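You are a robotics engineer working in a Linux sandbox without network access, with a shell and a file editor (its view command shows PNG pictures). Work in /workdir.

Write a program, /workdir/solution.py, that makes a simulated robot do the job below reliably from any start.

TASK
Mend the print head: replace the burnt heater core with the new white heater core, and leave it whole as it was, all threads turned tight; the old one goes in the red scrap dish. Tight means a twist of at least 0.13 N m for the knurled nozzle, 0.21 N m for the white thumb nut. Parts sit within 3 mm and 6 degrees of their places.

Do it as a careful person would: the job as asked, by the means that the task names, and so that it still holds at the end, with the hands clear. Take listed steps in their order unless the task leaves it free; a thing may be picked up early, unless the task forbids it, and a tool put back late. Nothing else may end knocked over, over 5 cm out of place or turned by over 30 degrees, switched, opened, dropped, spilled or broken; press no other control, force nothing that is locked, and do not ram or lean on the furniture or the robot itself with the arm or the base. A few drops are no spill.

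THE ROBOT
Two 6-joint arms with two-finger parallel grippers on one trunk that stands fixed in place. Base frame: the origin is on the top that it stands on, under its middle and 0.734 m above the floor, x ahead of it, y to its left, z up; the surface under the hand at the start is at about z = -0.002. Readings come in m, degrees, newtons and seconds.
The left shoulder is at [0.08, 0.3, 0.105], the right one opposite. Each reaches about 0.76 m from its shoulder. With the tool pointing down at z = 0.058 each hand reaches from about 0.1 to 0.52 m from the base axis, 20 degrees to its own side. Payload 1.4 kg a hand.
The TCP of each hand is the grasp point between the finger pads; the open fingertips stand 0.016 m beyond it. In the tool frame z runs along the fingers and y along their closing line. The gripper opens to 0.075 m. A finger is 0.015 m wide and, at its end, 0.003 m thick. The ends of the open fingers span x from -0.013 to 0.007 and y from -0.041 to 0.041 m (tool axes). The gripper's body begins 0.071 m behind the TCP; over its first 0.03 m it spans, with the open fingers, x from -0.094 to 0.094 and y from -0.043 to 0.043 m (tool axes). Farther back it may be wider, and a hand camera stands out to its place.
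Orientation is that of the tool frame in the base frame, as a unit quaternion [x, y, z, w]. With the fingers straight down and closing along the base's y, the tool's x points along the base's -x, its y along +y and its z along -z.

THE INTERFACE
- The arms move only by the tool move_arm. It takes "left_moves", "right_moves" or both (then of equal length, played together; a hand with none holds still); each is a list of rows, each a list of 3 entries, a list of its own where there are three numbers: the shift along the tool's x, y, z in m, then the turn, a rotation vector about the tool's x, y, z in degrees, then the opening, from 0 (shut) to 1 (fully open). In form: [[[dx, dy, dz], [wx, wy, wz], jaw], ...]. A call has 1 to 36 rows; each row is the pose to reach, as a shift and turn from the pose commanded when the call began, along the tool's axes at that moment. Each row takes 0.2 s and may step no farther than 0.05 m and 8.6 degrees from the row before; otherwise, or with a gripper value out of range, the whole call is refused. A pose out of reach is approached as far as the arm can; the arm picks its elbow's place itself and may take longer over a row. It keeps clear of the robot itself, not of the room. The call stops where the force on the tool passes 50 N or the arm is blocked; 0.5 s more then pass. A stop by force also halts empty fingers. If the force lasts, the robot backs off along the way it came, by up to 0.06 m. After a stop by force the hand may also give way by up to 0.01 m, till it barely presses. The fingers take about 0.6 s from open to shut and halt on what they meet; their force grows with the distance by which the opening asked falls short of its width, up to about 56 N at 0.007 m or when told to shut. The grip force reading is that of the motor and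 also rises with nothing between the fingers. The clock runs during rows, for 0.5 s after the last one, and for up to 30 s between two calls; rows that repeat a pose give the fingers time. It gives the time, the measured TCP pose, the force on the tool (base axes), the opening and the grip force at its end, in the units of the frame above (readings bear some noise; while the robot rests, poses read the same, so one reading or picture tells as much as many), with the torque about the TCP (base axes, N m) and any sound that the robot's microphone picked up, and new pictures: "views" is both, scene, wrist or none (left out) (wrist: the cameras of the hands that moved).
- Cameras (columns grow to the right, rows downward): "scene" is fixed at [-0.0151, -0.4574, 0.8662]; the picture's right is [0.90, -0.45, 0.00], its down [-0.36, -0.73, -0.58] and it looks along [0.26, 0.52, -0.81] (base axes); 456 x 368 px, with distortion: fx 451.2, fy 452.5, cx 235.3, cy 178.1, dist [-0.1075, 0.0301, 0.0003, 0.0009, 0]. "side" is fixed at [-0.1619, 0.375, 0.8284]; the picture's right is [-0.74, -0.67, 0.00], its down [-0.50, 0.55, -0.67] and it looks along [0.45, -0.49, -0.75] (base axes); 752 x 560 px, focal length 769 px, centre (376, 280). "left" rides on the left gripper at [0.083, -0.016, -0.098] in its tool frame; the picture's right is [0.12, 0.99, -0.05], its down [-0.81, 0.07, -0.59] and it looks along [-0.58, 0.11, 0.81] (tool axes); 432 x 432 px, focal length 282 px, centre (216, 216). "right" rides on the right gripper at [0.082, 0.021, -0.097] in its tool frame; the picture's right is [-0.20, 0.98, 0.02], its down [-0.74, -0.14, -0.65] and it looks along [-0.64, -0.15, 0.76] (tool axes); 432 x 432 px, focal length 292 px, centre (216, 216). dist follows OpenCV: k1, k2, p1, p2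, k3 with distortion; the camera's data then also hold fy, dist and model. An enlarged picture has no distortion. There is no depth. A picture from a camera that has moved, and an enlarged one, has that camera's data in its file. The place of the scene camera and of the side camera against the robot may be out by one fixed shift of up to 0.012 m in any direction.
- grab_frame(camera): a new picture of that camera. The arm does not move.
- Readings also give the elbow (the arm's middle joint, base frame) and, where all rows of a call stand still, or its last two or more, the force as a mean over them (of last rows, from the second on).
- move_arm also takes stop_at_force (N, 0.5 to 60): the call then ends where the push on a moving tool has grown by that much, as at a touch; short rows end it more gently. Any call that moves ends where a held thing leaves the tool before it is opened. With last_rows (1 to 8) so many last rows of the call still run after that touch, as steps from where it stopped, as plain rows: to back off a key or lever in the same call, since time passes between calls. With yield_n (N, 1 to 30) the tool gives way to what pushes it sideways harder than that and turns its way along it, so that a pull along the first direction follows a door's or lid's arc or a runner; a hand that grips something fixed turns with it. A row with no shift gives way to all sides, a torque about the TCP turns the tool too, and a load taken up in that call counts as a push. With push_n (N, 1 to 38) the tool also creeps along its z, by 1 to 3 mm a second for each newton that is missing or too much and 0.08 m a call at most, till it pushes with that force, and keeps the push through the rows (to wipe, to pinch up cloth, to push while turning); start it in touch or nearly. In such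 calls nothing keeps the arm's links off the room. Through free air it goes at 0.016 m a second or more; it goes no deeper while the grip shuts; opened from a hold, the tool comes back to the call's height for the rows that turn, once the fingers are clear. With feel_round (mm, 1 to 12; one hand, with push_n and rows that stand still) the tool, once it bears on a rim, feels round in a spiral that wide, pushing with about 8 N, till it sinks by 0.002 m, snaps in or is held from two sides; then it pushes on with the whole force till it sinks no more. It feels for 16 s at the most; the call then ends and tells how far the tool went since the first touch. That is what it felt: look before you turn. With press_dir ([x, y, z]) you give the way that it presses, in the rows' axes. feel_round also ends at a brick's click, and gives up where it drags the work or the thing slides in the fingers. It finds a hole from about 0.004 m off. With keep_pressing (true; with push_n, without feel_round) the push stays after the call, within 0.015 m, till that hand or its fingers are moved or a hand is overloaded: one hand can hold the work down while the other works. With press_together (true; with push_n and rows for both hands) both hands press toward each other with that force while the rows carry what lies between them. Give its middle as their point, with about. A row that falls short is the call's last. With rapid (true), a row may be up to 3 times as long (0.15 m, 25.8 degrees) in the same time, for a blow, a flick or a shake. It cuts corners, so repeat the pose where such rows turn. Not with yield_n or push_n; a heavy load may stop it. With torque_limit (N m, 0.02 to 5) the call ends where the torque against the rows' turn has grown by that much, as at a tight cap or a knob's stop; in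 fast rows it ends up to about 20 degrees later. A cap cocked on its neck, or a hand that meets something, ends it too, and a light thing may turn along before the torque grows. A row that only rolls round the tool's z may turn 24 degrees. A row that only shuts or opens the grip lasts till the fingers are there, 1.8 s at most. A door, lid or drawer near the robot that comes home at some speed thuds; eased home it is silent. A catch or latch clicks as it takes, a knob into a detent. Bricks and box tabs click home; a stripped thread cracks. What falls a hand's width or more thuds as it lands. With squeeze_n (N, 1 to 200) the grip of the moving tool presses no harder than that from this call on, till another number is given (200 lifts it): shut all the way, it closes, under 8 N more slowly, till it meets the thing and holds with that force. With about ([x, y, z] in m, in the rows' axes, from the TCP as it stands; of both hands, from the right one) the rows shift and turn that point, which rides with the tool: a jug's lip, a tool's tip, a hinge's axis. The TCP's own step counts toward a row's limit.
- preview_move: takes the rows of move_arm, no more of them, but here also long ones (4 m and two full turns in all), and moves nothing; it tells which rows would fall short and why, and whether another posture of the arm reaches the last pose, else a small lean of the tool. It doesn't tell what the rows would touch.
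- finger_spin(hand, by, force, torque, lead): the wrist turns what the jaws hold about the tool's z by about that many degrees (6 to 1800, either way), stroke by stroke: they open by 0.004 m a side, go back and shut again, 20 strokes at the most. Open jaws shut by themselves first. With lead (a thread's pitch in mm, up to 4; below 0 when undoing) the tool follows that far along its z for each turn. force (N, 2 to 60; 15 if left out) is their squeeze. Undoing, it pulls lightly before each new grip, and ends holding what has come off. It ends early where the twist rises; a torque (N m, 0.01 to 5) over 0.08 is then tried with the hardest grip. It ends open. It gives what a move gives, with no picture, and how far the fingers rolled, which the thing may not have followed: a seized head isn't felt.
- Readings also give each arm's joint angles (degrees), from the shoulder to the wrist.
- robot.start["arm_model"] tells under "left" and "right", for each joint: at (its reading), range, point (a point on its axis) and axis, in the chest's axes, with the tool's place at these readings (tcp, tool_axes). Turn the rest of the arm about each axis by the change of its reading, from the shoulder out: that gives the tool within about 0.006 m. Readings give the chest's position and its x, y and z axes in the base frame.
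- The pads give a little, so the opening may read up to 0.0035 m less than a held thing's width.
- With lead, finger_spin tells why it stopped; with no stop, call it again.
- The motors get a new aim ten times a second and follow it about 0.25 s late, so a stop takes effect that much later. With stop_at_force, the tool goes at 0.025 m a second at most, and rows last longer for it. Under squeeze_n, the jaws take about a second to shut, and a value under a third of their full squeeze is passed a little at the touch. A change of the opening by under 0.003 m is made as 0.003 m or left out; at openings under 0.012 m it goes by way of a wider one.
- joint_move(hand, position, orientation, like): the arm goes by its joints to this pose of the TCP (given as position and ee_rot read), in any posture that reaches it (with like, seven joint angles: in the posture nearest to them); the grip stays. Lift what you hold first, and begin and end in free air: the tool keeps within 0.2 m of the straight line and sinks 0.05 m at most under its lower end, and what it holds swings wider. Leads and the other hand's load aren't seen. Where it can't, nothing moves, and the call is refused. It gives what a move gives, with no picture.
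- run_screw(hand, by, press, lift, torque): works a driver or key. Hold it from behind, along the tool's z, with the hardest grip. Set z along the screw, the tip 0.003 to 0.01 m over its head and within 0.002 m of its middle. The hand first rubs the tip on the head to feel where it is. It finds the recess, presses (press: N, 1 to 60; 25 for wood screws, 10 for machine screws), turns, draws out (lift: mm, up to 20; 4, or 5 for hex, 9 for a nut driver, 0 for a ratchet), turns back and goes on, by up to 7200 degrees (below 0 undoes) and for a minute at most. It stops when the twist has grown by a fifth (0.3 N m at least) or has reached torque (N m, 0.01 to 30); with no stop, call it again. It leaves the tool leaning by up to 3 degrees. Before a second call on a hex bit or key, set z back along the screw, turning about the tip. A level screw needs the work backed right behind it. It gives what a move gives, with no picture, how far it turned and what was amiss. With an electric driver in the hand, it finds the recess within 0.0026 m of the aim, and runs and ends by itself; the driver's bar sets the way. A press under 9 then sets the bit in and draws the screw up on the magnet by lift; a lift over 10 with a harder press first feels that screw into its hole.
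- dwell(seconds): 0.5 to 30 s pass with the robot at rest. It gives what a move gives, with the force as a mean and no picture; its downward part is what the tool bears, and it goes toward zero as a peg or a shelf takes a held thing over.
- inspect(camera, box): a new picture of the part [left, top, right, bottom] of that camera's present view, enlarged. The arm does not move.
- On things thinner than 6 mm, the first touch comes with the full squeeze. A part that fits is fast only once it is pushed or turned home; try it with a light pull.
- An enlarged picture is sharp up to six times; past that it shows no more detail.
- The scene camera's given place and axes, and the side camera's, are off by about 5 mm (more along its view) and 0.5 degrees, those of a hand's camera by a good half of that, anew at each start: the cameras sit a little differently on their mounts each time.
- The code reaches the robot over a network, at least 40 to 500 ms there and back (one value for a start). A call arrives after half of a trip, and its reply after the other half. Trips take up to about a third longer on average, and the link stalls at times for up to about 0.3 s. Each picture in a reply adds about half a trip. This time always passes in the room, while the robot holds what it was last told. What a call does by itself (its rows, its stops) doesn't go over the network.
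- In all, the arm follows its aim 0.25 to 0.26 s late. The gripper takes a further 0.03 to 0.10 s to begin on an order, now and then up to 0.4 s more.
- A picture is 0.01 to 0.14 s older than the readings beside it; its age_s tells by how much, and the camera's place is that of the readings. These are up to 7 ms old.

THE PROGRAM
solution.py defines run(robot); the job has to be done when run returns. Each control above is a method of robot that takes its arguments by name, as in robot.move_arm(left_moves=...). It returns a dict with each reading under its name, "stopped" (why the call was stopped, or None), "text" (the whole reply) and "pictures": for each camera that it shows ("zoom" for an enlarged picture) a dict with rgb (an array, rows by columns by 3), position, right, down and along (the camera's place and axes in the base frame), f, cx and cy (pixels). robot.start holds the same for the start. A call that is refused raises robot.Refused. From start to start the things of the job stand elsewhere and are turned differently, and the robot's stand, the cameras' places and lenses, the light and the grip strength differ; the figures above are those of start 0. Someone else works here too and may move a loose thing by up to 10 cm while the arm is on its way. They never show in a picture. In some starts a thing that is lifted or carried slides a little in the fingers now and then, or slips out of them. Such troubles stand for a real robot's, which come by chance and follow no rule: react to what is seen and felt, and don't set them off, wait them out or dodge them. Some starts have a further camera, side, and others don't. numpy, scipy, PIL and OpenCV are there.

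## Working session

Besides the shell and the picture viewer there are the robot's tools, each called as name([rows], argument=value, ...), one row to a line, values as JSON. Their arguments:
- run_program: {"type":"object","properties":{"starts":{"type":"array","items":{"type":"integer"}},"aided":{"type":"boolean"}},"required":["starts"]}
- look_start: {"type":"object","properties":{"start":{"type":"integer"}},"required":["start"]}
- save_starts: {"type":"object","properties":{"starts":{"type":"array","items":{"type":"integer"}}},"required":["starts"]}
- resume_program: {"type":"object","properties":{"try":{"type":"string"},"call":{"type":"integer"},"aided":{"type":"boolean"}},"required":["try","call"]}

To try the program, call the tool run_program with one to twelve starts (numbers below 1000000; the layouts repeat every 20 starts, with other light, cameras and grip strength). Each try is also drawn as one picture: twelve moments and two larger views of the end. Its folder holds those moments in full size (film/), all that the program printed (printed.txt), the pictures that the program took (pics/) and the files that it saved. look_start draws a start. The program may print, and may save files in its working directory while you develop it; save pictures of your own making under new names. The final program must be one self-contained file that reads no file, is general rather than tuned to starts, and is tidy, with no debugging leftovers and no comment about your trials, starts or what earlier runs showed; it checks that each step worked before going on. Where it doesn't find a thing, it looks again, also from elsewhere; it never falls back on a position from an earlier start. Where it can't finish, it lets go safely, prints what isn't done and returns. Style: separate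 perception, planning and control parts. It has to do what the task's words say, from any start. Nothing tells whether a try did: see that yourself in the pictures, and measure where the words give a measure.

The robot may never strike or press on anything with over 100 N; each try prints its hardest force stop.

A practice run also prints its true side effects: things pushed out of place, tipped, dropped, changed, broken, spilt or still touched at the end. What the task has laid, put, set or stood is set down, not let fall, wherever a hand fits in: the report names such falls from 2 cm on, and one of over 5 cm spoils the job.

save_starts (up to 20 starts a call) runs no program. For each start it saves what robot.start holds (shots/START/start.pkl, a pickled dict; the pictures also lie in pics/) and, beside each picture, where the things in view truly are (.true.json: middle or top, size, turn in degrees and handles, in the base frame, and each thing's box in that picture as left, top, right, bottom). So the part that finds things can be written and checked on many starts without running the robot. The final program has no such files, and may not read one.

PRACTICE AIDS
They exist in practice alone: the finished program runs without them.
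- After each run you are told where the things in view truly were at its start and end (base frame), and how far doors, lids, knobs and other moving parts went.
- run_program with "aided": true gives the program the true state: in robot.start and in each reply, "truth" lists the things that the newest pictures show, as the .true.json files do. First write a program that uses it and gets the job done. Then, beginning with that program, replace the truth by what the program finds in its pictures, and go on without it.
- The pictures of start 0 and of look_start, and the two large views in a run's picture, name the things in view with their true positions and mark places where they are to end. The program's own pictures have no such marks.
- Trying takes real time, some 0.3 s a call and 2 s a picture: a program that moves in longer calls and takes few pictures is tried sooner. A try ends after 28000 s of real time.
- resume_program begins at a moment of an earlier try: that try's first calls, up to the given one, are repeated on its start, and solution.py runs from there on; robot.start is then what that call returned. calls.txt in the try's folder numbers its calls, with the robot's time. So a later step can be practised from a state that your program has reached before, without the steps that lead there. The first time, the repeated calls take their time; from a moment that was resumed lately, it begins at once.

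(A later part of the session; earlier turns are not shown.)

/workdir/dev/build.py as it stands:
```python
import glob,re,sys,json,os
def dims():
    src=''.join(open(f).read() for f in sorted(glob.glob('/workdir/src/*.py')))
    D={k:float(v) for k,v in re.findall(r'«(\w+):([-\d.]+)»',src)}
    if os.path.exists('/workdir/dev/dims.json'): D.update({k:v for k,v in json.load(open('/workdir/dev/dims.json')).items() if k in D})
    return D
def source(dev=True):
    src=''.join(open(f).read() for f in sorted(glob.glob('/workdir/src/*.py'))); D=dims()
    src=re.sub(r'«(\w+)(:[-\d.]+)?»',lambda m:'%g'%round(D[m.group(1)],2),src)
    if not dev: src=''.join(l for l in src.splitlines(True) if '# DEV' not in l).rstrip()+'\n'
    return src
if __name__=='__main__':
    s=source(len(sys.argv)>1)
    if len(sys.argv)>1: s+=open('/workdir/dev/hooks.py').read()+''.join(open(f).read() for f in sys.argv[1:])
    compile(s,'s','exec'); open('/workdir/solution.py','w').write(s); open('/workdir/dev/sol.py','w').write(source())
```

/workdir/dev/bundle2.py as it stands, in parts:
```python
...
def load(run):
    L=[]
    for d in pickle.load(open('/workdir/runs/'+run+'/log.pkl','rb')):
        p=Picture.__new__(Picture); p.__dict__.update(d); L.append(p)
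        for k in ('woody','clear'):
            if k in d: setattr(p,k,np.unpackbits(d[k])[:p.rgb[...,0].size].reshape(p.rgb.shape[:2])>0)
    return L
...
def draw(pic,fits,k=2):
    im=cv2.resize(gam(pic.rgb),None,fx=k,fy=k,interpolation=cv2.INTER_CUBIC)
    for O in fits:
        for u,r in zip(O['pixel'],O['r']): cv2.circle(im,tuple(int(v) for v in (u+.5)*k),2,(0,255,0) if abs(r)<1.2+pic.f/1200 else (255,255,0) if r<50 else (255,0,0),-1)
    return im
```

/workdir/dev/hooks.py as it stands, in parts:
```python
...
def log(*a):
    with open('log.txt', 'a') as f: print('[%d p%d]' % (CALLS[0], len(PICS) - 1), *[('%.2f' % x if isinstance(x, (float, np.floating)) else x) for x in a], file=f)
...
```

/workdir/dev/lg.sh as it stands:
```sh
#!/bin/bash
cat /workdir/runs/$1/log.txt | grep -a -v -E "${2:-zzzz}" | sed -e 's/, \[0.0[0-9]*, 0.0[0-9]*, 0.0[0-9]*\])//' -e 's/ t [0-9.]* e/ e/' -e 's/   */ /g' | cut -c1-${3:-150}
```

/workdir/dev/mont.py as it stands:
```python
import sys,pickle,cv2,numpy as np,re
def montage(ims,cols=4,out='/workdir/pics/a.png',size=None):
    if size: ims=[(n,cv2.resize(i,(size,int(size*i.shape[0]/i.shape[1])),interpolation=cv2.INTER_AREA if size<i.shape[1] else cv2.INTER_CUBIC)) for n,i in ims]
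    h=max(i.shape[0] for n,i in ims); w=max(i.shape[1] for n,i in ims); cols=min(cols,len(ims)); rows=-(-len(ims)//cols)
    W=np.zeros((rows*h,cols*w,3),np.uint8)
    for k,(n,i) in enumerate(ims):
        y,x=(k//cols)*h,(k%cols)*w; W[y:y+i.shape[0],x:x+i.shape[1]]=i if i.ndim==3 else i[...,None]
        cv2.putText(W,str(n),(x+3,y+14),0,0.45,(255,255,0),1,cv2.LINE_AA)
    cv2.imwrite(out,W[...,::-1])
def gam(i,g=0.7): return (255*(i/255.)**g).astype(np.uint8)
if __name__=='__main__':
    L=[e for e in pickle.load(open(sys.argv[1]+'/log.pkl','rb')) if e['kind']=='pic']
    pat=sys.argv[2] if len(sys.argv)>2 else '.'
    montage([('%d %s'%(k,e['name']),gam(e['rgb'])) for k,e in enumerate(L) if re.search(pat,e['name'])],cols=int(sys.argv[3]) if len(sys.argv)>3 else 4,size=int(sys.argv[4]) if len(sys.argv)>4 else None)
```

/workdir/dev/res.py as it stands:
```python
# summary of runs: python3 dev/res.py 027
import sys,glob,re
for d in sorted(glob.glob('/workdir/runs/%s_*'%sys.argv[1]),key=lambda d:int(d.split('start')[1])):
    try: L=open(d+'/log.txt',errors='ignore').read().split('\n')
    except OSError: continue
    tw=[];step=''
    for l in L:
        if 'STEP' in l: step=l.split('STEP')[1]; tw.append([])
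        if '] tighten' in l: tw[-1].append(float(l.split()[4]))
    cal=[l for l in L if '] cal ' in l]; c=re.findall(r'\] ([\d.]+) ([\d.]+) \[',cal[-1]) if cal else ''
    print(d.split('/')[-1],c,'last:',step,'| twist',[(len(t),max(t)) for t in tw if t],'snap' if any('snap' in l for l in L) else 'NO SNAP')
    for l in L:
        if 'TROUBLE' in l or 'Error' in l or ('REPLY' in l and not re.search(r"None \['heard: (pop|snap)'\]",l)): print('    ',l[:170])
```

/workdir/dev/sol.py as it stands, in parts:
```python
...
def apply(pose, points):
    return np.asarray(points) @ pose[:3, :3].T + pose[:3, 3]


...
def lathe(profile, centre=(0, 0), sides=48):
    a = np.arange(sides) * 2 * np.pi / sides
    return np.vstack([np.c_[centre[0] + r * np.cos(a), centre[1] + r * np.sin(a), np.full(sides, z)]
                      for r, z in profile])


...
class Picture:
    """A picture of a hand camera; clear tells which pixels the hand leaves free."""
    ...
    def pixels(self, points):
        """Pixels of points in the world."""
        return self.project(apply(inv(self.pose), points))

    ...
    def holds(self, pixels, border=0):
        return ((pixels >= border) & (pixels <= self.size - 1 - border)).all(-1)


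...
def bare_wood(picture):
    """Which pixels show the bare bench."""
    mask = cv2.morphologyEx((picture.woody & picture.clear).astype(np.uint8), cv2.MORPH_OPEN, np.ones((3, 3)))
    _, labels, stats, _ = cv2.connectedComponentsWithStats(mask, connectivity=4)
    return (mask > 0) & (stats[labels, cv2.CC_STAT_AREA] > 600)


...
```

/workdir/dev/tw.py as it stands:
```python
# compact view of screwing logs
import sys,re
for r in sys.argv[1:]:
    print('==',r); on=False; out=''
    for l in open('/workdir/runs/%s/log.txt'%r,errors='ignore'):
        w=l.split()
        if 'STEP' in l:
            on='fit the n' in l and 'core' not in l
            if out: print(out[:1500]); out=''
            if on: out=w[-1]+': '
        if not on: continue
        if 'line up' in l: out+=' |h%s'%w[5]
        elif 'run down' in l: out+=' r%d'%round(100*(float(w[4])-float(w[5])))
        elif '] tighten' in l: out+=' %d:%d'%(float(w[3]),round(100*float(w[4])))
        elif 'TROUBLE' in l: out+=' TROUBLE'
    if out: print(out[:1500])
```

run_program(starts=[0,2,3,4,5,6,7,8,9,10], aided=true)

```text
start 0: the program ran to its end; ended at 621 s after 264 calls; force stops 0; side effects: ph duct is still touched; picture: runs/027_start0/film.png
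truly, at the start (base frame, m): white heater core middle [0.224, 0.083, 0.004], turned 162.0 degrees; black fan duct middle [0.293, -0.03, 0.085], turned -84.0 degrees; knurled nozzle middle [0.291, -0.017, 0.095], turned -168.0 degrees; silicone cover middle [0.291, -0.017, 0.088], turned -84.0 degrees; white thumb nut middle [0.295, -0.058, 0.097], turned 180.0 degrees; red scrap dish top [0.216, -0.106, 0.002], turned 23.0 degrees; fan bracket middle [0.341, 0.295, 0.007], turned -15.0 degrees; yellow thumb nut middle [0.251, 0.264, 0.004], turned -116.0 degrees; silica bead jar middle [0.55, -0.385, 0.059], turned -154.0 degrees; yellow thumb nut middle [0.25, 0.361, 0.004], turned -100.0 degrees; control board leaflet middle [0.554, 0.507, 0.141], turned -84.0 degrees; blue heat sink middle [0.203, 0.44, 0.011], turned -63.0 degrees; red scrap dish middle [0.216, -0.106, 0.01], turned 23.0 degrees; distilled water bottle middle [0.688, -0.376, 0.098], turned -90.0 degrees; print head leaflet middle [0.513, 0.003, 0.141], turned -87.0 degrees; heat sink strip middle [0.166, 0.507, 0.001], turned -63.0 degrees
truly, at the end (base frame, m): white heater core middle [0.224, 0.083, 0.004], turned 162.0 degrees; black fan duct middle [0.238, -0.239, 0.116], turned -67.0 degrees; knurled nozzle middle [0.291, -0.017, 0.095], turned -168.0 degrees; silicone cover middle [0.291, -0.017, 0.088], turned -84.0 degrees; white thumb nut middle [0.128, -0.108, 0.004], turned -13.0 degrees; red scrap dish top [0.216, -0.106, 0.002], turned 23.0 degrees; red scrap dish middle [0.216, -0.106, 0.01], turned 23.0 degrees; fan bracket middle [0.341, 0.295, 0.007], turned -15.0 degrees; print head leaflet middle [0.513, 0.003, 0.141], turned -87.0 degrees; yellow thumb nut middle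 [0.251, 0.264, 0.004], turned -116.0 degrees; silica bead jar middle [0.55, -0.385, 0.059], turned -154.0 degrees; yellow thumb nut middle [0.25, 0.361, 0.004], turned -100.0 degrees; blue heat sink middle [0.203, 0.44, 0.011], turned -63.0 degrees; control board leaflet middle [0.554, 0.507, 0.141], turned -84.0 degrees; blue heat sink middle [0.18, 0.485, 0.011], turned -63.0 degrees; heat sink strip middle [0.166, 0.507, 0.001], turned -63.0 degrees
Stopped: a place is out of reach.  Not done: take off the duct; take off the cover; take off the nozzle; put the old core in the dish; fit the new core; fit the nozzle; fit the cover; fit the duct; fit the nut.
The hand could not be cleared: a place is out of reach.

start 2: the program ran to its end; ended at 993 s after 518 calls; force stops 0; side effects: none; picture: runs/027_start2/film.png
truly, at the start (base frame, m): white heater core middle [0.153, -0.042, -0.003], turned -171.0 degrees; black fan duct middle [0.257, -0.113, 0.082], turned -89.0 degrees; silicone cover middle [0.256, -0.101, 0.086], turned -89.0 degrees; white thumb nut middle [0.256, -0.139, 0.096], turned -60.0 degrees; red scrap dish top [0.289, 0.023, -0.005], turned 143.0 degrees; fan bracket middle [0.334, 0.232, 0.0], turned 42.0 degrees; control board leaflet middle [0.563, 0.373, 0.134], turned -89.0 degrees; blue heat sink middle [0.243, 0.312, 0.004], turned -63.0 degrees; print head leaflet middle [0.553, -0.155, 0.134], turned -82.0 degrees; blue heat sink middle [0.221, 0.354, 0.004], turned -63.0 degrees; heat sink strip middle [0.208, 0.375, -0.006], turned -63.0 degrees; blue heat sink middle [0.199, 0.397, 0.004], turned -63.0 degrees; yellow thumb nut middle [0.162, 0.233, -0.002], turned -59.0 degrees; yellow thumb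 nut middle [0.171, 0.168, -0.002], turned -115.0 degrees; stepper driver middle [0.308, 0.552, -0.004], turned -90.0 degrees; alcohol spray bottle middle [0.505, -0.566, 0.108], turned -68.0 degrees
truly, at the end (base frame, m): white heater core middle [0.256, -0.1, 0.078], turned -166.0 degrees; black fan duct middle [0.257, -0.113, 0.083], turned -90.0 degrees; knurled nozzle middle [0.256, -0.101, 0.093], turned -86.0 degrees; silicone cover middle [0.256, -0.101, 0.086], turned -92.0 degrees; white thumb nut middle [0.256, -0.139, 0.095], turned -60.0 degrees; burnt heater core middle [0.292, 0.022, 0.001], turned -155.0 degrees; red scrap dish top [0.289, 0.023, -0.005], turned 143.0 degrees; blue heat sink middle [0.243, 0.312, 0.004], turned -63.0 degrees; fan bracket middle [0.334, 0.232, 0.0], turned 42.0 degrees; control board leaflet middle [0.563, 0.373, 0.134], turned -89.0 degrees; blue heat sink middle [0.221, 0.354, 0.004], turned -63.0 degrees; blue heat sink middle [0.199, 0.397, 0.004], turned -63.0 degrees; heat sink strip middle [0.208, 0.375, -0.006], turned -63.0 degrees; yellow thumb nut middle [0.162, 0.233, -0.002], turned -59.0 degrees; yellow thumb nut middle [0.171, 0.168, -0.002], turned -115.0 degrees; red scrap dish middle [0.289, 0.023, 0.002], turned 143.0 degrees

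start 3: the program ran to its end; ended at 1138 s after 600 calls; force stops 0; side effects: none; picture: runs/027_start3/film.png
truly, at the start (base frame, m): black fan duct middle [0.286, -0.032, 0.078], turned -78.0 degrees; silicone cover middle [0.283, -0.02, 0.08], turned -78.0 degrees; white thumb nut middle [0.29, -0.057, 0.088], turned -78.0 degrees; red scrap dish top [0.223, 0.114, 0.0], turned 114.0 degrees; fan bracket middle [0.337, 0.234, 0.005], turned 12.0 degrees; yellow thumb nut middle [0.239, 0.258, 0.002], turned -105.0 degrees; control board leaflet middle [0.492, 0.478, 0.132], turned -77.0 degrees; yellow thumb nut middle [0.192, 0.259, 0.002], turned -35.0 degrees; blue heat sink middle [0.184, 0.348, 0.008], turned -66.0 degrees; blue heat sink middle [0.165, 0.39, 0.008], turned -66.0 degrees; red scrap dish middle [0.223, 0.114, 0.007], turned 114.0 degrees; heat sink strip middle [0.154, 0.411, 0.0], turned -66.0 degrees; stepper driver middle [0.214, 0.505, 0.001], turned -26.0 degrees; blue heat sink middle [0.146, 0.433, 0.008], turned -66.0 degrees; print head leaflet middle [0.58, -0.038, 0.132], turned -68.0 degrees; red honeycomb divider middle [0.683, -0.455, 0.156], turned -16.0 degrees
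truly, at the end (base frame, m): black fan duct middle [0.285, -0.032, 0.078], turned -78.0 degrees; knurled nozzle middle [0.283, -0.02, 0.087], turned -50.0 degrees; silicone cover middle [0.283, -0.02, 0.08], turned -92.0 degrees; white thumb nut middle [0.29, -0.057, 0.088], turned 90.0 degrees; burnt heater core middle [0.224, 0.118, 0.006], turned -31.0 degrees; red scrap dish top [0.223, 0.114, 0.0], turned 114.0 degrees; fan bracket middle [0.337, 0.234, 0.005], turned 12.0 degrees; yellow thumb nut middle [0.239, 0.258, 0.002], turned -105.0 degrees; control board leaflet middle [0.492, 0.478, 0.132], turned -77.0 degrees; blue heat sink middle [0.184, 0.348, 0.008], turned -66.0 degrees; yellow thumb nut middle [0.192, 0.259, 0.002], turned -35.0 degrees; blue heat sink middle [0.165, 0.39, 0.008], turned -66.0 degrees; red scrap dish middle [0.223, 0.114, 0.007], turned 114.0 degrees; heat sink strip middle [0.154, 0.411, 0.0], turned -66.0 degrees; blue heat sink middle [0.146, 0.433, 0.008], turned -66.0 degrees; stepper driver middle [0.214, 0.505, 0.001], turned -26.0 degrees

start 4: the program ran to its end; ended at 1031 s after 578 calls; force stops 0; side effects: none; picture: runs/027_start4/film.png
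truly, at the start (base frame, m): white heater core middle [0.465, 0.286, 0.001], turned -174.0 degrees; black fan duct middle [0.345, 0.167, 0.079], turned -149.0 degrees; knurled nozzle middle [0.356, 0.174, 0.09], turned 13.0 degrees; silicone cover middle [0.356, 0.174, 0.082], turned -149.0 degrees; white thumb nut middle [0.321, 0.153, 0.091], turned 163.0 degrees; red scrap dish top [0.201, 0.219, 0.0], turned -179.0 degrees; yellow thumb nut middle [0.519, 0.314, 0.002], turned -104.0 degrees; red scrap dish middle [0.201, 0.219, 0.007], turned -179.0 degrees; yellow thumb nut middle [0.612, 0.335, 0.002], turned -131.0 degrees; alcohol spray bottle middle [0.539, 0.504, 0.111], turned -80.0 degrees; print head leaflet middle [0.427, -0.053, 0.14], turned -157.0 degrees; fan bracket middle [0.677, 0.26, 0.004], turned -88.0 degrees; blue heat sink middle [0.666, 0.464, 0.008], turned 178.0 degrees; blue heat sink middle [0.718, 0.462, 0.008], turned 178.0 degrees; heat sink strip middle [0.744, 0.463, -0.001], turned 178.0 degrees; blue heat sink middle [0.769, 0.46, 0.008], turned 178.0 degrees
truly, at the end (base frame, m): black fan duct middle [0.345, 0.166, 0.08], turned -149.0 degrees; knurled nozzle middle [0.356, 0.174, 0.089], turned -95.0 degrees; silicone cover middle [0.356, 0.174, 0.082], turned -147.0 degrees; white thumb nut middle [0.321, 0.153, 0.091], turned -16.0 degrees; burnt heater core middle [0.199, 0.222, 0.005], turned 98.0 degrees; red scrap dish top [0.201, 0.219, 0.0], turned -179.0 degrees; print head leaflet middle [0.427, -0.053, 0.14], turned -157.0 degrees; red scrap dish middle [0.201, 0.219, 0.007], turned -179.0 degrees
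solution.py:758: RuntimeWarning: Mean of empty slice.
  log('spot', seen.mean(), picture.from_above(mask_of(picture), grid, spot[2])[seen].mean())  # DEV
  ret = ret.dtype.type(ret / rcount)

start 5: the program ran to its end; ended at 1069 s after 531 calls; force stops 0; side effects: none; picture: runs/027_start5/film.png
truly, at the start (base frame, m): white heater core middle [0.249, -0.206, -0.003], turned -131.0 degrees; black fan duct middle [0.24, -0.08, 0.072], turned -97.0 degrees; silicone cover middle [0.241, -0.069, 0.075], turned -97.0 degrees; white thumb nut middle [0.236, -0.105, 0.083], turned -115.0 degrees; red scrap dish top [0.245, 0.083, -0.005], turned -151.0 degrees; print head leaflet middle [0.494, -0.201, 0.113], turned -100.0 degrees; control board leaflet middle [0.575, 0.329, 0.113], turned -97.0 degrees; yellow thumb nut middle [0.255, 0.275, -0.003], turned -136.0 degrees; fan bracket middle [0.389, 0.148, 0.0], turned -45.0 degrees; stepper driver middle [0.443, 0.462, -0.004], turned -56.0 degrees; yellow thumb nut middle [0.269, 0.181, -0.003], turned -97.0 degrees; blue heat sink middle [0.203, 0.322, 0.004], turned -116.0 degrees; heat sink strip middle [0.211, 0.343, -0.005], turned -116.0 degrees; blue heat sink middle [0.183, 0.281, 0.004], turned -116.0 degrees; alcohol spray bottle middle [0.285, -0.468, 0.099], turned 125.0 degrees; red scrap dish middle [0.245, 0.083, 0.001], turned -151.0 degrees
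truly, at the end (base frame, m): white heater core middle [0.24, -0.069, 0.068], turned -77.0 degrees; black fan duct middle [0.24, -0.081, 0.072], turned -96.0 degrees; knurled nozzle middle [0.241, -0.069, 0.081], turned 98.0 degrees; silicone cover middle [0.241, -0.069, 0.075], turned -100.0 degrees; white thumb nut middle [0.236, -0.105, 0.082], turned 44.0 degrees; red scrap dish top [0.245, 0.083, -0.005], turned -151.0 degrees; yellow thumb nut middle [0.255, 0.275, -0.003], turned -136.0 degrees; blue heat sink middle [0.203, 0.322, 0.004], turned -116.0 degrees; control board leaflet middle [0.575, 0.329, 0.113], turned -97.0 degrees; blue heat sink middle [0.183, 0.281, 0.004], turned -116.0 degrees; yellow thumb nut middle [0.269, 0.181, -0.003], turned -97.0 degrees; heat sink strip middle [0.211, 0.343, -0.005], turned -116.0 degrees; fan bracket middle [0.389, 0.148, 0.0], turned -45.0 degrees; stepper driver middle [0.443, 0.462, -0.004], turned -56.0 degrees; print head leaflet middle [0.494, -0.201, 0.113], turned -100.0 degrees; red scrap dish middle [0.245, 0.083, 0.001], turned -151.0 degrees

start 6: the program ran to its end; ended at 1077 s after 587 calls; force stops 0; side effects: none; picture: runs/027_start6/film.png
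truly, at the start (base frame, m): white heater core middle [0.3, 0.053, 0.0], turned 83.0 degrees; black fan duct middle [0.233, -0.031, 0.075], turned -84.0 degrees; silicone cover middle [0.231, -0.02, 0.078], turned -84.0 degrees; white thumb nut middle [0.234, -0.056, 0.086], turned -84.0 degrees; red scrap dish top [0.155, -0.123, -0.002], turned 6.0 degrees; control board leaflet middle [0.48, 0.446, 0.119], turned -84.0 degrees; fan bracket middle [0.259, 0.231, 0.003], turned 41.0 degrees; blue heat sink middle [0.185, 0.342, 0.007], turned -87.0 degrees; yellow thumb nut middle [0.182, 0.265, 0.001], turned -72.0 degrees; silica bead jar middle [0.508, -0.433, 0.05], turned 15.0 degrees; blue heat sink middle [0.183, 0.388, 0.007], turned -87.0 degrees; red scrap dish middle [0.155, -0.123, 0.005], turned 6.0 degrees; print head leaflet middle [0.48, -0.089, 0.119], turned -94.0 degrees; heat sink strip middle [0.18, 0.41, -0.002], turned -87.0 degrees; blue heat sink middle [0.18, 0.433, 0.007], turned -87.0 degrees; yellow thumb nut middle [0.186, 0.153, 0.001], turned -27.0 degrees
truly, at the end (base frame, m): white heater core middle [0.23, -0.02, 0.072], turned -18.0 degrees; black fan duct middle [0.161, 0.001, -0.001], turned -87.0 degrees; silicone cover middle [0.231, -0.02, 0.078], turned -86.0 degrees; white thumb nut middle [0.248, -0.184, 0.001], turned 19.0 degrees; burnt heater core middle [0.154, -0.126, 0.004], turned 10.0 degrees; red scrap dish top [0.155, -0.123, -0.002], turned 6.0 degrees; control board leaflet middle [0.48, 0.446, 0.119], turned -84.0 degrees; fan bracket middle [0.259, 0.231, 0.003], turned 41.0 degrees; blue heat sink middle [0.185, 0.342, 0.007], turned -87.0 degrees; yellow thumb nut middle [0.182, 0.265, 0.001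], turned -72.0 degrees; red scrap dish middle [0.155, -0.123, 0.005], turned 6.0 degrees; blue heat sink middle [0.183, 0.388, 0.007], turned -87.0 degrees; yellow thumb nut middle [0.186, 0.153, 0.001], turned -27.0 degrees; blue heat sink middle [0.18, 0.433, 0.007], turned -87.0 degrees; heat sink strip middle [0.18, 0.41, -0.002], turned -87.0 degrees; blue heat sink middle [0.178, 0.479, 0.007], turned -87.0 degrees
Stopped: something is in the way of the hand.  Not done: fit the duct; fit the nut.

start 7: the program ran to its end; ended at 1277 s after 602 calls; force stops 0; side effects: none; picture: runs/027_start7/film.png
truly, at the start (base frame, m): white heater core middle [0.447, 0.3, 0.002], turned -163.0 degrees; black fan duct middle [0.27, 0.12, 0.074], turned -167.0 degrees; silicone cover middle [0.281, 0.123, 0.077], turned -167.0 degrees; white thumb nut middle [0.246, 0.116, 0.085], turned -167.0 degrees; yellow thumb nut middle [0.47, 0.19, 0.002], turned -126.0 degrees; red honeycomb divider middle [0.543, 0.408, 0.151], turned 74.0 degrees; red scrap dish middle [0.26, 0.273, 0.006], turned -126.0 degrees; print head leaflet middle [0.331, -0.13, 0.128], turned -165.0 degrees; yellow thumb nut middle [0.512, 0.212, 0.002], turned 172.0 degrees; blue heat sink middle [0.651, 0.245, 0.008], turned -147.0 degrees; fan bracket middle [0.604, 0.095, 0.005], turned -67.0 degrees; blue heat sink middle [0.688, 0.269, 0.008], turned -147.0 degrees; heat sink strip middle [0.706, 0.283, 0.0], turned -147.0 degrees; blue heat sink middle [0.725, 0.294, 0.008], turned -147.0 degrees; blue heat sink middle [0.762, 0.318, 0.008], turned -147.0 degrees; stepper driver middle [0.796, 0.197, 0.001], turned -132.0 degrees
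truly, at the end (base frame, m): white heater core middle [0.281, 0.123, 0.071], turned -117.0 degrees; black fan duct middle [0.27, 0.12, 0.074], turned -167.0 degrees; knurled nozzle middle [0.281, 0.123, 0.083], turned -50.0 degrees; silicone cover middle [0.281, 0.123, 0.077], turned -121.0 degrees; white thumb nut middle [0.246, 0.116, 0.085], turned -112.0 degrees; burnt heater core middle [0.259, 0.271, 0.005], turned 164.0 degrees; red scrap dish top [0.26, 0.273, 0.0], turned -126.0 degrees; print head leaflet middle [0.331, -0.13, 0.128], turned -165.0 degrees; red scrap dish middle [0.26, 0.273, 0.006], turned -126.0 degrees

start 8: the program ran to its end; ended at 1048 s after 535 calls; force stops 0; side effects: none; picture: runs/027_start8/film.png
truly, at the start (base frame, m): white heater core middle [0.352, -0.111, 0.001], turned 163.0 degrees; black fan duct middle [0.214, -0.092, 0.086], turned -99.0 degrees; silicone cover middle [0.215, -0.081, 0.089], turned -99.0 degrees; white thumb nut middle [0.209, -0.117, 0.1], turned 3.0 degrees; red scrap dish top [0.124, -0.013, -0.001], turned -129.0 degrees; control board leaflet middle [0.563, 0.3, 0.113], turned -99.0 degrees; fan bracket middle [0.336, 0.195, 0.004], turned -47.0 degrees; stepper driver middle [0.337, 0.414, 0.001], turned -132.0 degrees; blue heat sink middle [0.252, 0.311, 0.009], turned -99.0 degrees; print head leaflet middle [0.503, -0.154, 0.113], turned -92.0 degrees; blue heat sink middle [0.258, 0.356, 0.009], turned -99.0 degrees; blue heat sink middle [0.245, 0.266, 0.009], turned -99.0 degrees; heat sink strip middle [0.253, 0.334, -0.001], turned -99.0 degrees; blue heat sink middle [0.265, 0.401, 0.009], turned -99.0 degrees; stepper driver middle [0.439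, 0.465, 0.001], turned -79.0 degrees; stepper driver middle [0.38, 0.496, 0.001], turned -143.0 degrees
truly, at the end (base frame, m): white heater core middle [0.215, -0.081, 0.082], turned 66.0 degrees; black fan duct middle [0.213, -0.093, 0.086], turned -98.0 degrees; silicone cover middle [0.215, -0.081, 0.089], turned -99.0 degrees; white thumb nut middle [0.209, -0.117, 0.098], turned 0.0 degrees; burnt heater core middle [0.125, -0.013, 0.005], turned 0.0 degrees; red scrap dish top [0.124, -0.013, -0.001], turned -129.0 degrees; blue heat sink middle [0.252, 0.311, 0.009], turned -99.0 degrees; blue heat sink middle [0.245, 0.266, 0.009], turned -99.0 degrees; blue heat sink middle [0.258, 0.356, 0.009], turned -99.0 degrees; heat sink strip middle [0.253, 0.334, -0.001], turned -99.0 degrees; blue heat sink middle [0.265, 0.401, 0.009], turned -99.0 degrees; fan bracket middle [0.336, 0.195, 0.004], turned -47.0 degrees; control board leaflet middle [0.563, 0.3, 0.113], turned -99.0 degrees; stepper driver middle [0.337, 0.414, 0.001], turned -132.0 degrees; yellow thumb nut middle [0.197, 0.208, 0.002], turned -120.0 degrees; yellow thumb nut middle [0.278, 0.129, 0.002], turned -124.0 degrees

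start 9: the program ran to its end; ended at 1204 s after 566 calls; force stops 0; side effects: none; picture: runs/027_start9/film.png
truly, at the start (base frame, m): white heater core middle [0.397, 0.194, -0.004], turned 80.0 degrees; black fan duct middle [0.4, 0.111, 0.079], turned -166.0 degrees; knurled nozzle middle [0.412, 0.114, 0.09], turned 91.0 degrees; silicone cover middle [0.412, 0.114, 0.082], turned -166.0 degrees; white thumb nut middle [0.374, 0.105, 0.091], turned -166.0 degrees; red scrap dish top [0.312, 0.302, -0.006], turned -2.0 degrees; red scrap dish middle [0.312, 0.302, 0.002], turned -2.0 degrees; print head leaflet middle [0.381, -0.159, 0.137], turned -179.0 degrees; alcohol spray bottle middle [0.509, 0.297, 0.106], turned -24.0 degrees; silica bead jar middle [0.622, 0.164, 0.05], turned -147.0 degrees; yellow thumb nut middle [0.662, 0.229, -0.003], turned -151.0 degrees; yellow thumb nut middle [0.728, 0.261, -0.003], turned -153.0 degrees
truly, at the end (base frame, m): white heater core middle [0.412, 0.114, 0.075], turned 39.0 degrees; black fan duct middle [0.399, 0.111, 0.079], turned -166.0 degrees; knurled nozzle middle [0.412, 0.114, 0.089], turned -155.0 degrees; silicone cover middle [0.412, 0.114, 0.082], turned -168.0 degrees; white thumb nut middle [0.374, 0.105, 0.091], turned -56.0 degrees; burnt heater core middle [0.308, 0.299, 0.001], turned 162.0 degrees; red scrap dish top [0.312, 0.302, -0.006], turned -2.0 degrees; print head leaflet middle [0.381, -0.159, 0.137], turned -179.0 degrees; alcohol spray bottle middle [0.509, 0.297, 0.106], turned -24.0 degrees; red scrap dish middle [0.312, 0.302, 0.002], turned -2.0 degrees; silica bead jar middle [0.622, 0.164, 0.05], turned -147.0 degrees

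start 10: the program ran to its end; ended at 1043 s after 566 calls; force stops 0; side effects: none; picture: runs/027_start10/film.png
truly, at the start (base frame, m): white heater core middle [0.282, 0.557, 0.002], turned 128.0 degrees; black fan duct middle [0.394, 0.352, 0.077], turned -145.0 degrees; knurled nozzle middle [0.403, 0.359, 0.086], turned 6.0 degrees; silicone cover middle [0.403, 0.359, 0.079], turned -145.0 degrees; white thumb nut middle [0.373, 0.338, 0.089], turned 103.0 degrees; red scrap dish top [0.229, 0.334, 0.0], turned -56.0 degrees; print head leaflet middle [0.428, 0.111, 0.116], turned -141.0 degrees; silica bead jar middle [0.355, 0.476, 0.053], turned -146.0 degrees; red scrap dish middle [0.229, 0.334, 0.007], turned -56.0 degrees; fan bracket middle [0.653, 0.398, 0.005], turned -7.0 degrees; yellow thumb nut middle [0.567, 0.572, 0.002], turned -162.0 degrees; orange honeycomb basket middle [0.473, 0.638, 0.063], turned 110.0 degrees; yellow thumb nut middle [0.655, 0.541, 0.002], turned -162.0 degrees
truly, at the end (base frame, m): white heater core middle [0.403, 0.359, 0.073], turned 89.0 degrees; black fan duct middle [0.393, 0.352, 0.077], turned -144.0 degrees; silicone cover middle [0.403, 0.359, 0.079], turned -113.0 degrees; white thumb nut middle [0.212, 0.44, 0.002], turned -79.0 degrees; burnt heater core middle [0.231, 0.333, 0.006], turned -143.0 degrees; red scrap dish top [0.229, 0.334, 0.0], turned -56.0 degrees; silica bead jar middle [0.355, 0.476, 0.053], turned -146.0 degrees; red scrap dish middle [0.229, 0.334, 0.007], turned -56.0 degrees
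Stopped: the nut is not where it was.  Not done: fit the nut.
```

```bash
cd /workdir; python3 dev/res.py 027
```

```text
027_start0 [('102.00', '100.17')] last:  take off the duct | twist [] NO SNAP
     [184 p62] TROUBLE a place is out of reach ['remove', 'park', 'setting_down', 'best']
     [192 p65] TROUBLE a place is out of reach ['remove', 'park', 'setting_down', 'best']
     [200 p68] TROUBLE a place is out of reach ['remove', 'park', 'setting_down', 'best']
     [208 p71] TROUBLE a place is out of reach ['remove', 'park', 'setting_down', 'best']
     [216 p74] TROUBLE a place is out of reach ['remove', 'park', 'setting_down', 'best']
     [224 p77] TROUBLE a place is out of reach ['withdraw', 'park', 'setting_down', 'best']
     [234 p80] TROUBLE a place is out of reach ['withdraw', 'park', 'setting_down', 'best']
     [244 p83] TROUBLE a place is out of reach ['withdraw', 'park', 'setting_down', 'best']
     [254 p86] TROUBLE a place is out of reach ['withdraw', 'park', 'setting_down', 'best']
     [264 p89] TROUBLE a place is out of reach ['withdraw', 'park', 'setting_down', 'best']
027_start2 [('96.29', '105.76')] last:  fit the nut | twist [(12, 0.31), (4, 0.46)] snap
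027_start3 [('92.60', '93.69')] last:  fit the nut | twist [(19, 0.26), (6, 0.43)] snap
     [538 p144] REPLY move_arm stopped in row 8 (right hand): the held thing left the tool; the commanded pose is now the measured one ['stopped in row 8 (right hand): the hel
     [538 p144] TROUBLE a move was cut short (stopped in row 8 (right hand): the held thing left the tool; the commanded pose is now the measured one) ['install', 'screw_down'
     [555 p148] REPLY move_arm stopped in row 11 (right hand): the held thing left the tool; the commanded pose is now the measured one ['stopped in row 11 (right hand): the h
     [555 p148] TROUBLE a move was cut short (stopped in row 11 (right hand): the held thing left the tool; the commanded pose is now the measured one) ['install', 'screw_down
     [568 p151] REPLY move_arm stopped in row 9 (right hand): the held thing left the tool; the commanded pose is now the measured one ['stopped in row 9 (right hand): the hel
     [568 p151] TROUBLE a move was cut short (stopped in row 9 (right hand): the held thing left the tool; the commanded pose is now the measured one) ['install', 'screw_down'
027_start4 [('103.47', '97.13')] last:  fit the nut | twist [(20, 0.27), (8, 0.43)] snap
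027_start5 [('90.99', '92.08')] last:  fit the nut | twist [(22, 0.3), (7, 0.44)] snap
027_start6 [('91.78', '92.72')] last:  fit the duct | twist [(21, 0.27)] snap
     [448 p112] TROUBLE the duct is not where it was ['install', 'fetch']
     [490 p127] TROUBLE something is in the way of the hand ['install', 'fetch', 'settle']
     [497 p129] TROUBLE the duct is not where it was ['install', 'fetch']
     [541 p153] TROUBLE the duct is not where it was ['install', 'fetch']
     [582 p173] TROUBLE something is in the way of the hand ['install', 'fetch', 'settle']
027_start7 [('88.74', '89.69')] last:  fit the nut | twist [(21, 0.26), (8, 0.43)] snap
     [535 p137] REPLY move_arm stopped in row 15 (left hand): the held thing left the tool; the commanded pose is now the measured one ['stopped in row 15 (left hand): the hel
     [535 p137] TROUBLE a move was cut short (stopped in row 15 (left hand): the held thing left the tool; the commanded pose is now the measured one) ['install', 'screw_down'
     [552 p140] REPLY move_arm stopped in row 10 (left hand): the held thing left the tool; the commanded pose is now the measured one ['stopped in row 10 (left hand): the hel
     [552 p140] TROUBLE a move was cut short (stopped in row 10 (left hand): the held thing left the tool; the commanded pose is now the measured one) ['install', 'screw_down'
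     [563 p143] REPLY move_arm stopped in row 12 (left hand): the held thing left the tool; the commanded pose is now the measured one ['stopped in row 12 (left hand): the hel
     [563 p143] TROUBLE a move was cut short (stopped in row 12 (left hand): the held thing left the tool; the commanded pose is now the measured one) ['install', 'screw_down'
027_start8 [('91.04', '104.20')] last:  fit the nut | twist [(3, 0.31), (5, 0.42)] snap
027_start9 [('97.53', '102.34')] last:  fit the nut | twist [(20, 0.32), (5, 0.43)] snap
027_start10 [('91.29', '92.00')] last:  fit the nut | twist [(4, 0.35)] snap
     [428 p113] TROUBLE the nut is not where it was ['install', 'fetch']
     [462 p124] TROUBLE the nut is not where it was ['install', 'fetch']
     [495 p135] TROUBLE the nut is not where it was ['install', 'fetch']
     [528 p146] TROUBLE the nut is not where it was ['install', 'fetch']
     [561 p157] TROUBLE the nut is not where it was ['install', 'fetch']
```

```bash
cd /workdir && dev/lg.sh 027_start0 'head |mount|cal ' 130 | sed -n '/CHECKPOINT 4/,/TROUBLE/p' | tail -12; echo; dev/lg.sh 027_start6 'head |mount|cal |peaks|red' 130 | sed -n '/CHECKPOINT 11/,/p127. TROUBLE/p'; echo;  dev/lg.sh 027_start10 'head |mount|cal |peaks|red' 130 | sed -n '/CHECKPOINT 12/,/p124. TROUBLE/p'
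cat > dev/sh2.py <<'E'
# sh2.py cols size RUN:i,j RUN:i ...
from bundle2 import *
ims=[]
for a in sys.argv[3:]:
    r,sel=a.split(':'); r=r if 'start' in r else r.replace('_','_start'); L=load(r)
    ims+=[('%s %d %s'%(r.replace('start',''),i,L[i].name.split('<')[0]),draw(L[i],getattr(L[i],'fits',{}).values())) for s in sel.split(',') for i in range(int(s.split('-')[0]),int(s.split('-')[-1])+1)]
montage(ims,int(sys.argv[1]),size=int(sys.argv[2]))
E
python3 dev/sh2.py 5 300 027_0:60-62 027_6:112,125-127 027_10:112-114
```

```text
[175 p58] pull 26 [ 0.01 0.47 26.14 0.02 0.15 -0.06] [-0.4 -1.2 -1.3] 45.90
[178 p59] fit duct 0.95 0.91 [ 0.23 -0.12 -0.07 0.06 0.07 0.15]
[178 p59] best cost 146.81 lean 0.38 q [ 21.52 1.01 128.42 46.25 90.64 63.11]
[178 p59] route [64, 86, 107, 127]
[180 p60] spot 0.26 0.68
[180 p60] best cost 155.66 lean 0.38 q [ 10.54 12.46 115.47 47.68 90.65 64.85]
[180 p60] route [58, 81, 99, 118]
[182 p61] spot 0.26 0.34
[182 p61] best cost 173.42 lean 0.38 q [ 40.12 -14.67 141.82 49.28 90.83 -78.26]
[182 p61] route [58, 81, 99, 118]
[184 p62] spot 0.24 0.73
[184 p62] TROUBLE a place is out of reach ['remove', 'park', 'setting_down', 'best']

[444 p110] CHECKPOINT 11 call 444 t 843.20
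[444 p110] best cost 2.33 lean 0.00 q [ 64.4 18.54 91.26 67.76 88.25 -38.07]
[444 p110] best cost 1.49 lean 0.00 q [ 82.23 31.93 89.17 56.51 88.2 -11.42]
[444 p110] route [11, 31, 50, 71]
[446 p111] fit duct 0.70 0.83 [ 0.02 -0.25 -0.41 0. 0. -0.58]
[446 p111] fetch [118.36 52.58 -0.05] level -0.71 miss [ 0.21 0.24 -50.38 -0.01 -0.26 -0.17]
[448 p112] fit duct 0.03 0.04 [-1.08 1.97 0.14 -0. -0. -1.22]
[448 p112] TROUBLE the duct is not where it was ['install', 'fetch']
[457 p113] guess [ 72.5 -387.5]
[458 p114] fit duct 0.08 0.19 [ 2.15 0.23 -0.24 0. 0. -1.41]
[458 p114] guess [ 700. -445.]
[459 p115] fit duct 0.07 0.25 [ 0.3 0.18 0.04 -0. 0. -0.19]
[459 p115] guess [ 82.5 -267.5]
[460 p116] fit duct 0.01 0.05 [ 0.87 -0.97 -0.02 0. -0. -0. ]
[462 p117] guess [157.5 -7.5]
[463 p118] fit duct 0.42 0.75 [-0.08 -0.56 -0.41 0. -0. 0.3 ]
[474 p123] best cost 3.54 lean 0.00 q [ 62.89 19.91 89.43 68.23 88.23 -24.58]
[474 p123] best cost 75.79 lean 0.00 q [ 69.6 24.26 101.15 52.22 88.12 28.57]
[477 p123] route [15, 33, 54, 74]
[479 p124] fit duct 0.64 0.66 [-0.75 0.1 0.37 0. -0. -0.22]
[479 p124] fetch [155.73 9.13 -0.75] level -0.71 miss [ 1.76 -0.59 -51.28 -0.28 -0.03 -0.26]
[481 p125] fit duct 0.57 0.60 [-0.33 0.39 0.47 0. -0. -0.46]
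[481 p125] fetch [155.19 8.81 -0.28] level -0.71 miss [ 0.61 1.06 -24.07 0.18 -0.34 -0.62]
[485 p126] fit duct 0.54 0.56 [ 1.02 -1.17 0.25 0. -0. -0.44]
[485 p126] fetch [156.22 7.64 -0.03] level -0.71 miss [ 2.65 -3.91 -1.44 -1.91 -0.6 -0.54]
[489 p127] fit duct 0.63 0.56 [ 0.09 -0.99 -0.34 0. -0. -1.64]
[489 p127] fetch [156.3 6.65 -0.38] level -0.71 miss [ 3. -4.78 -2.85 -4.4 -1.73 -2.4 ]
[490 p127] TROUBLE something is in the way of the hand ['install', 'fetch', 'settle']

[421 p110] CHECKPOINT 12 call 421 t 781.60
[421 p110] stroke nut [(105, 0)] 105 0
[421 p110] best cost 0.45 lean 0.00 q [-44.58 1.77 128.65 50.97 91.13 15.72]
[421 p110] route [20, 33, 51, 70]
[423 p111] fit nut 0.94 0.69 [-0.04 -0.68 -0.05 0. 0. 0. ]
[423 p111] fetch [215.87 441.07 -2.25] level -1.24 miss [ -1.17 0.39 -51.47 -0.31 -0.11 0.18]
[425 p112] fit nut 0.88 0.66 [-0.14 -0.27 0.04 0. 0. -0. ]
[425 p112] fetch [215.73 440.81 -2.2 ] level -1.24 miss [ -0.5 0.41 -26.52 0.01 -0.01 0.09]
[428 p113] fit nut 0.34 0.50 [ 0.44 0.5 -0.58 -0. 0. 0. ]
[428 p113] TROUBLE the nut is not where it was ['install', 'fetch']
[437 p114] guess [215. 440.]
[438 p115] fit nut 0.92 0.73 [ 0.59 -0.7 -0. 0. 0. 0. ]
[451 p121] stroke nut [(105, 0)] 105 0
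[451 p121] best cost 2.57 lean 0.00 q [-46.7 0.65 129.54 51.19 91.11 28.26]
[454 p121] route [7, 22, 32, 50]
[456 p122] fit nut 0.83 0.65 [ 0.07 -0.93 -0.35 -0. 0. -0. ]
[456 p122] fetch [215.24 439.88 -1.59] level -1.24 miss [ -1.77 0.94 -52.17 -0.45 0.18 0.16]
[458 p123] fit nut 0.85 0.61 [ 0.11 -0.23 0.24 0. -0. -0. ]
[458 p123] fetch [215.35 439.65 -1.35] level -1.24 miss [ -0.26 0.25 -25.64 -0.03 -0.02 -0.1 ]
[462 p124] fit nut 0.48 0.55 [-0.25 0.46 -0.17 -0. -0. -0. ]
[462 p124] TROUBLE the nut is not where it was ['install', 'fetch']
```

View /workdir/pics/a.png

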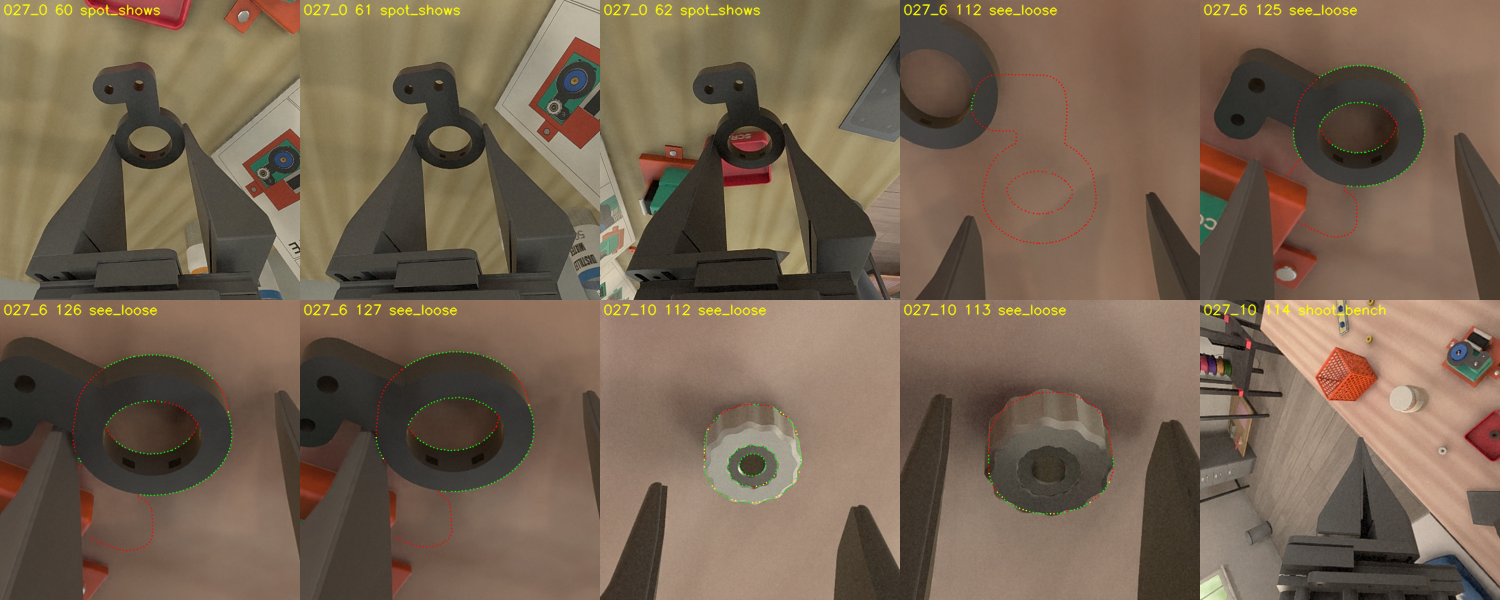

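```bash
cd /workdir/dev && cat > t10.py <<'E'
from bundle2 import *
import os
np.set_printoptions(precision=2,suppress=True,linewidth=200)
# cache of wide pictures of all runs
out={}
for d in sorted(glob.glob('/workdir/runs/02[457]_*')):
    r=d.split('/')[-1]; L=load(r); out[r]=[p for p in L if 'shoot_bench' in p.name][:9]+[p for p in L if 'spot_shows' in p.name][:4]
    p=out[r][0]; w=np.array(p.state['wood'])+3.; print(r,p.state['wood'],np.log(w[:2]/w[1:]),[round(float(q.woody[q.clear].mean()),2) for q in out[r][-4:]])
pickle.dump({r:[p.__dict__ for p in v] for r,v in out.items()},open('/tmp/wide.pkl','wb'))
ims=[]
for p in out['027_start0'][1:4]+out['027_start0'][-2:-1]: ims.append(('',p.rgb))
for p in out['027_start0'][1:4]+out['027_start0'][-2:-1]: ims.append(('',bare_wood(p).astype(np.uint8)*255))
montage(ims,4,size=340)
E
python3 t10.py
```

```text
024_start1 [145. 118.  89.] [0.2  0.27] [0.64, 0.81, 0.79, 0.64]
024_start12 [122.  99.  60.] [0.2  0.48] [0.67, 0.68, 0.64, 0.71]
024_start13 [98. 81. 52.] [0.18 0.42] [0.63, 0.69, 0.62, 0.69]
025_start1 [144.  117.5  88. ] [0.2  0.28] [0.75, 0.62, 0.61, 0.57]
025_start12 [123.  99.  60.] [0.21 0.48] [0.67, 0.68, 0.65, 0.71]
025_start13 [91. 73. 47.] [0.21 0.42] [0.78, 0.66, 0.65, 0.74]
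025_start19 [135.  96.  85.] [0.33 0.12] [0.83, 0.58, 0.83, 0.68]
027_start0 [123.  98.  64.] [0.22 0.41] [0.59, 0.54, 0.48, 0.59]
027_start10 [150. 111.  89.] [0.29 0.21] [0.61, 0.52, 0.54, 0.67]
027_start2 [118.  86.  54.] [0.31 0.45] [0.69, 0.76, 0.62, 0.62]
027_start3 [151. 112.  58.] [0.29 0.63] [0.65, 0.59, 0.68, 0.56]
027_start4 [152.  132.5  69. ] [0.13 0.63] [0.8, 0.77, 0.84, 0.62]
027_start5 [112.  95.  80.] [0.16 0.17] [0.66, 0.55, 0.66, 0.57]
027_start6 [122.  80.  65.] [0.41 0.2 ] [0.62, 0.63, 0.82, 0.67]
027_start7 [130. 115.  85.] [0.12 0.29] [0.73, 0.55, 0.68, 0.64]
027_start8 [185. 160.  99.] [0.14 0.47] [0.64, 0.64, 0.61, 0.63]
027_start9 [127.  95.  63.] [0.28 0.4 ] [0.76, 0.79, 0.75, 0.65]
```

View /workdir/pics/a.png

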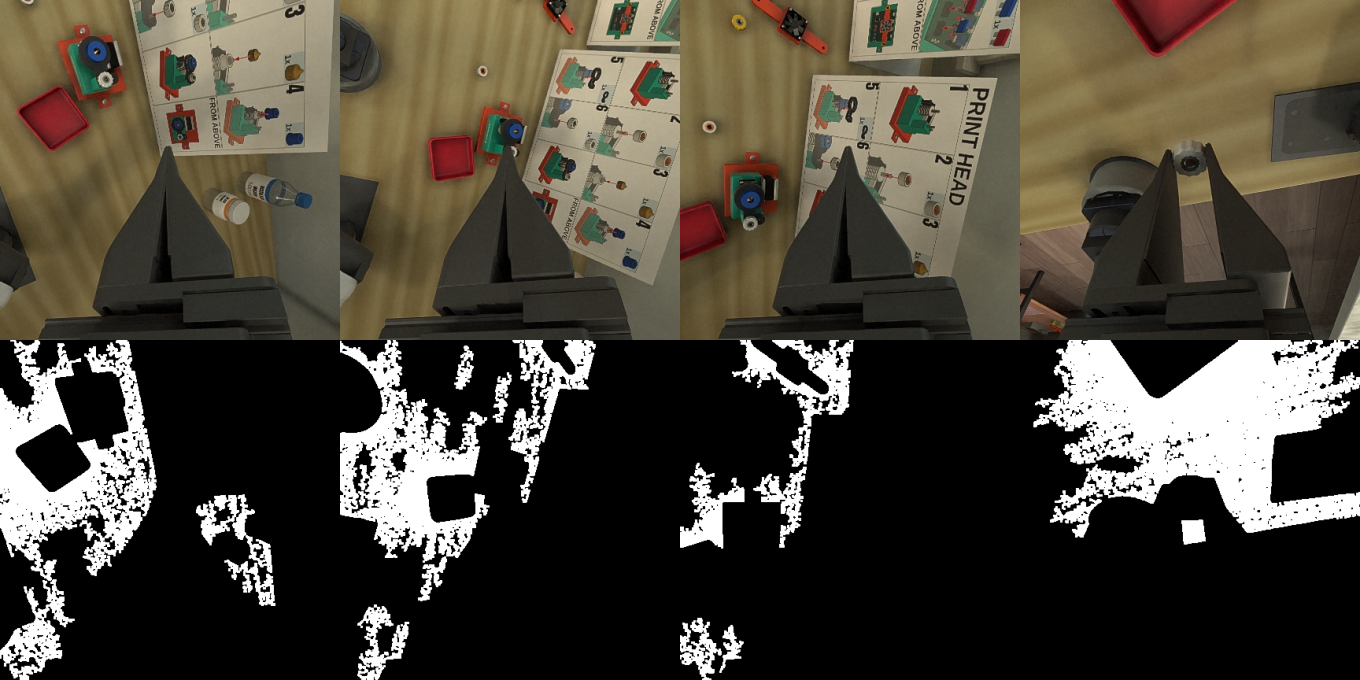

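```bash
cd /workdir/dev && cat > t11.py <<'E'
from bundle2 import *
np.set_printoptions(precision=2,suppress=True,linewidth=200)
W=pickle.load(open('/tmp/wide.pkl','rb')); ims=[]
for r,v in W.items():
    if r.startswith('025') and '19' not in r: continue
    H=np.zeros((150,200)); S=[]
    for d in v[:6]:
        p=Picture.__new__(Picture); p.__dict__.update(d)
        c=cv2.GaussianBlur(p.rgb.astype(np.float32),(0,0),0.8)[p.clear]+3; c=c[c.sum(1)>120]; h=np.log(c[:,:2]/c[:,1:])
        H+=np.histogram2d(h[:,0],h[:,1],(150,200),((-.1,.65),(-.1,.9)))[0]
        px=p.pixels(apply(p.state['head'],lathe([(100,0),(140,0),(180,0)],(10,0)))); u,vv=px[p.holds(px)].astype(int).T; S.extend(p.rgb[vv,u][p.clear[vv,u]])
    im=cv2.applyColorMap(np.clip(np.sqrt(H)*7,0,255).astype(np.uint8),cv2.COLORMAP_BONE)[...,::-1].copy()
    for w,col in ((p.state['wood'],(255,0,0)),(np.median(S,0),(0,255,0)),((1,1,1),(255,255,0))):
        w=np.array(w)+3.; h=np.log(w[:2]/w[1:]); cv2.circle(im,(int((h[1]+.1)*200),int((h[0]+.1)*200)),2,col,-1)
        if col==(0,255,0):
            q=np.array([a*h+b*h[::-1]*[-1,1] for a,b in ((.7,-.2),(1.6,-.2),(1.6,.2),(.7,.2))]); cv2.polylines(im,[((q[:,::-1]+.1)*200).astype(np.int32)],True,col)
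    ims.append((r,im))
montage(ims,5,size=280)
E
python3 t11.py
```

```text
(no output)
```

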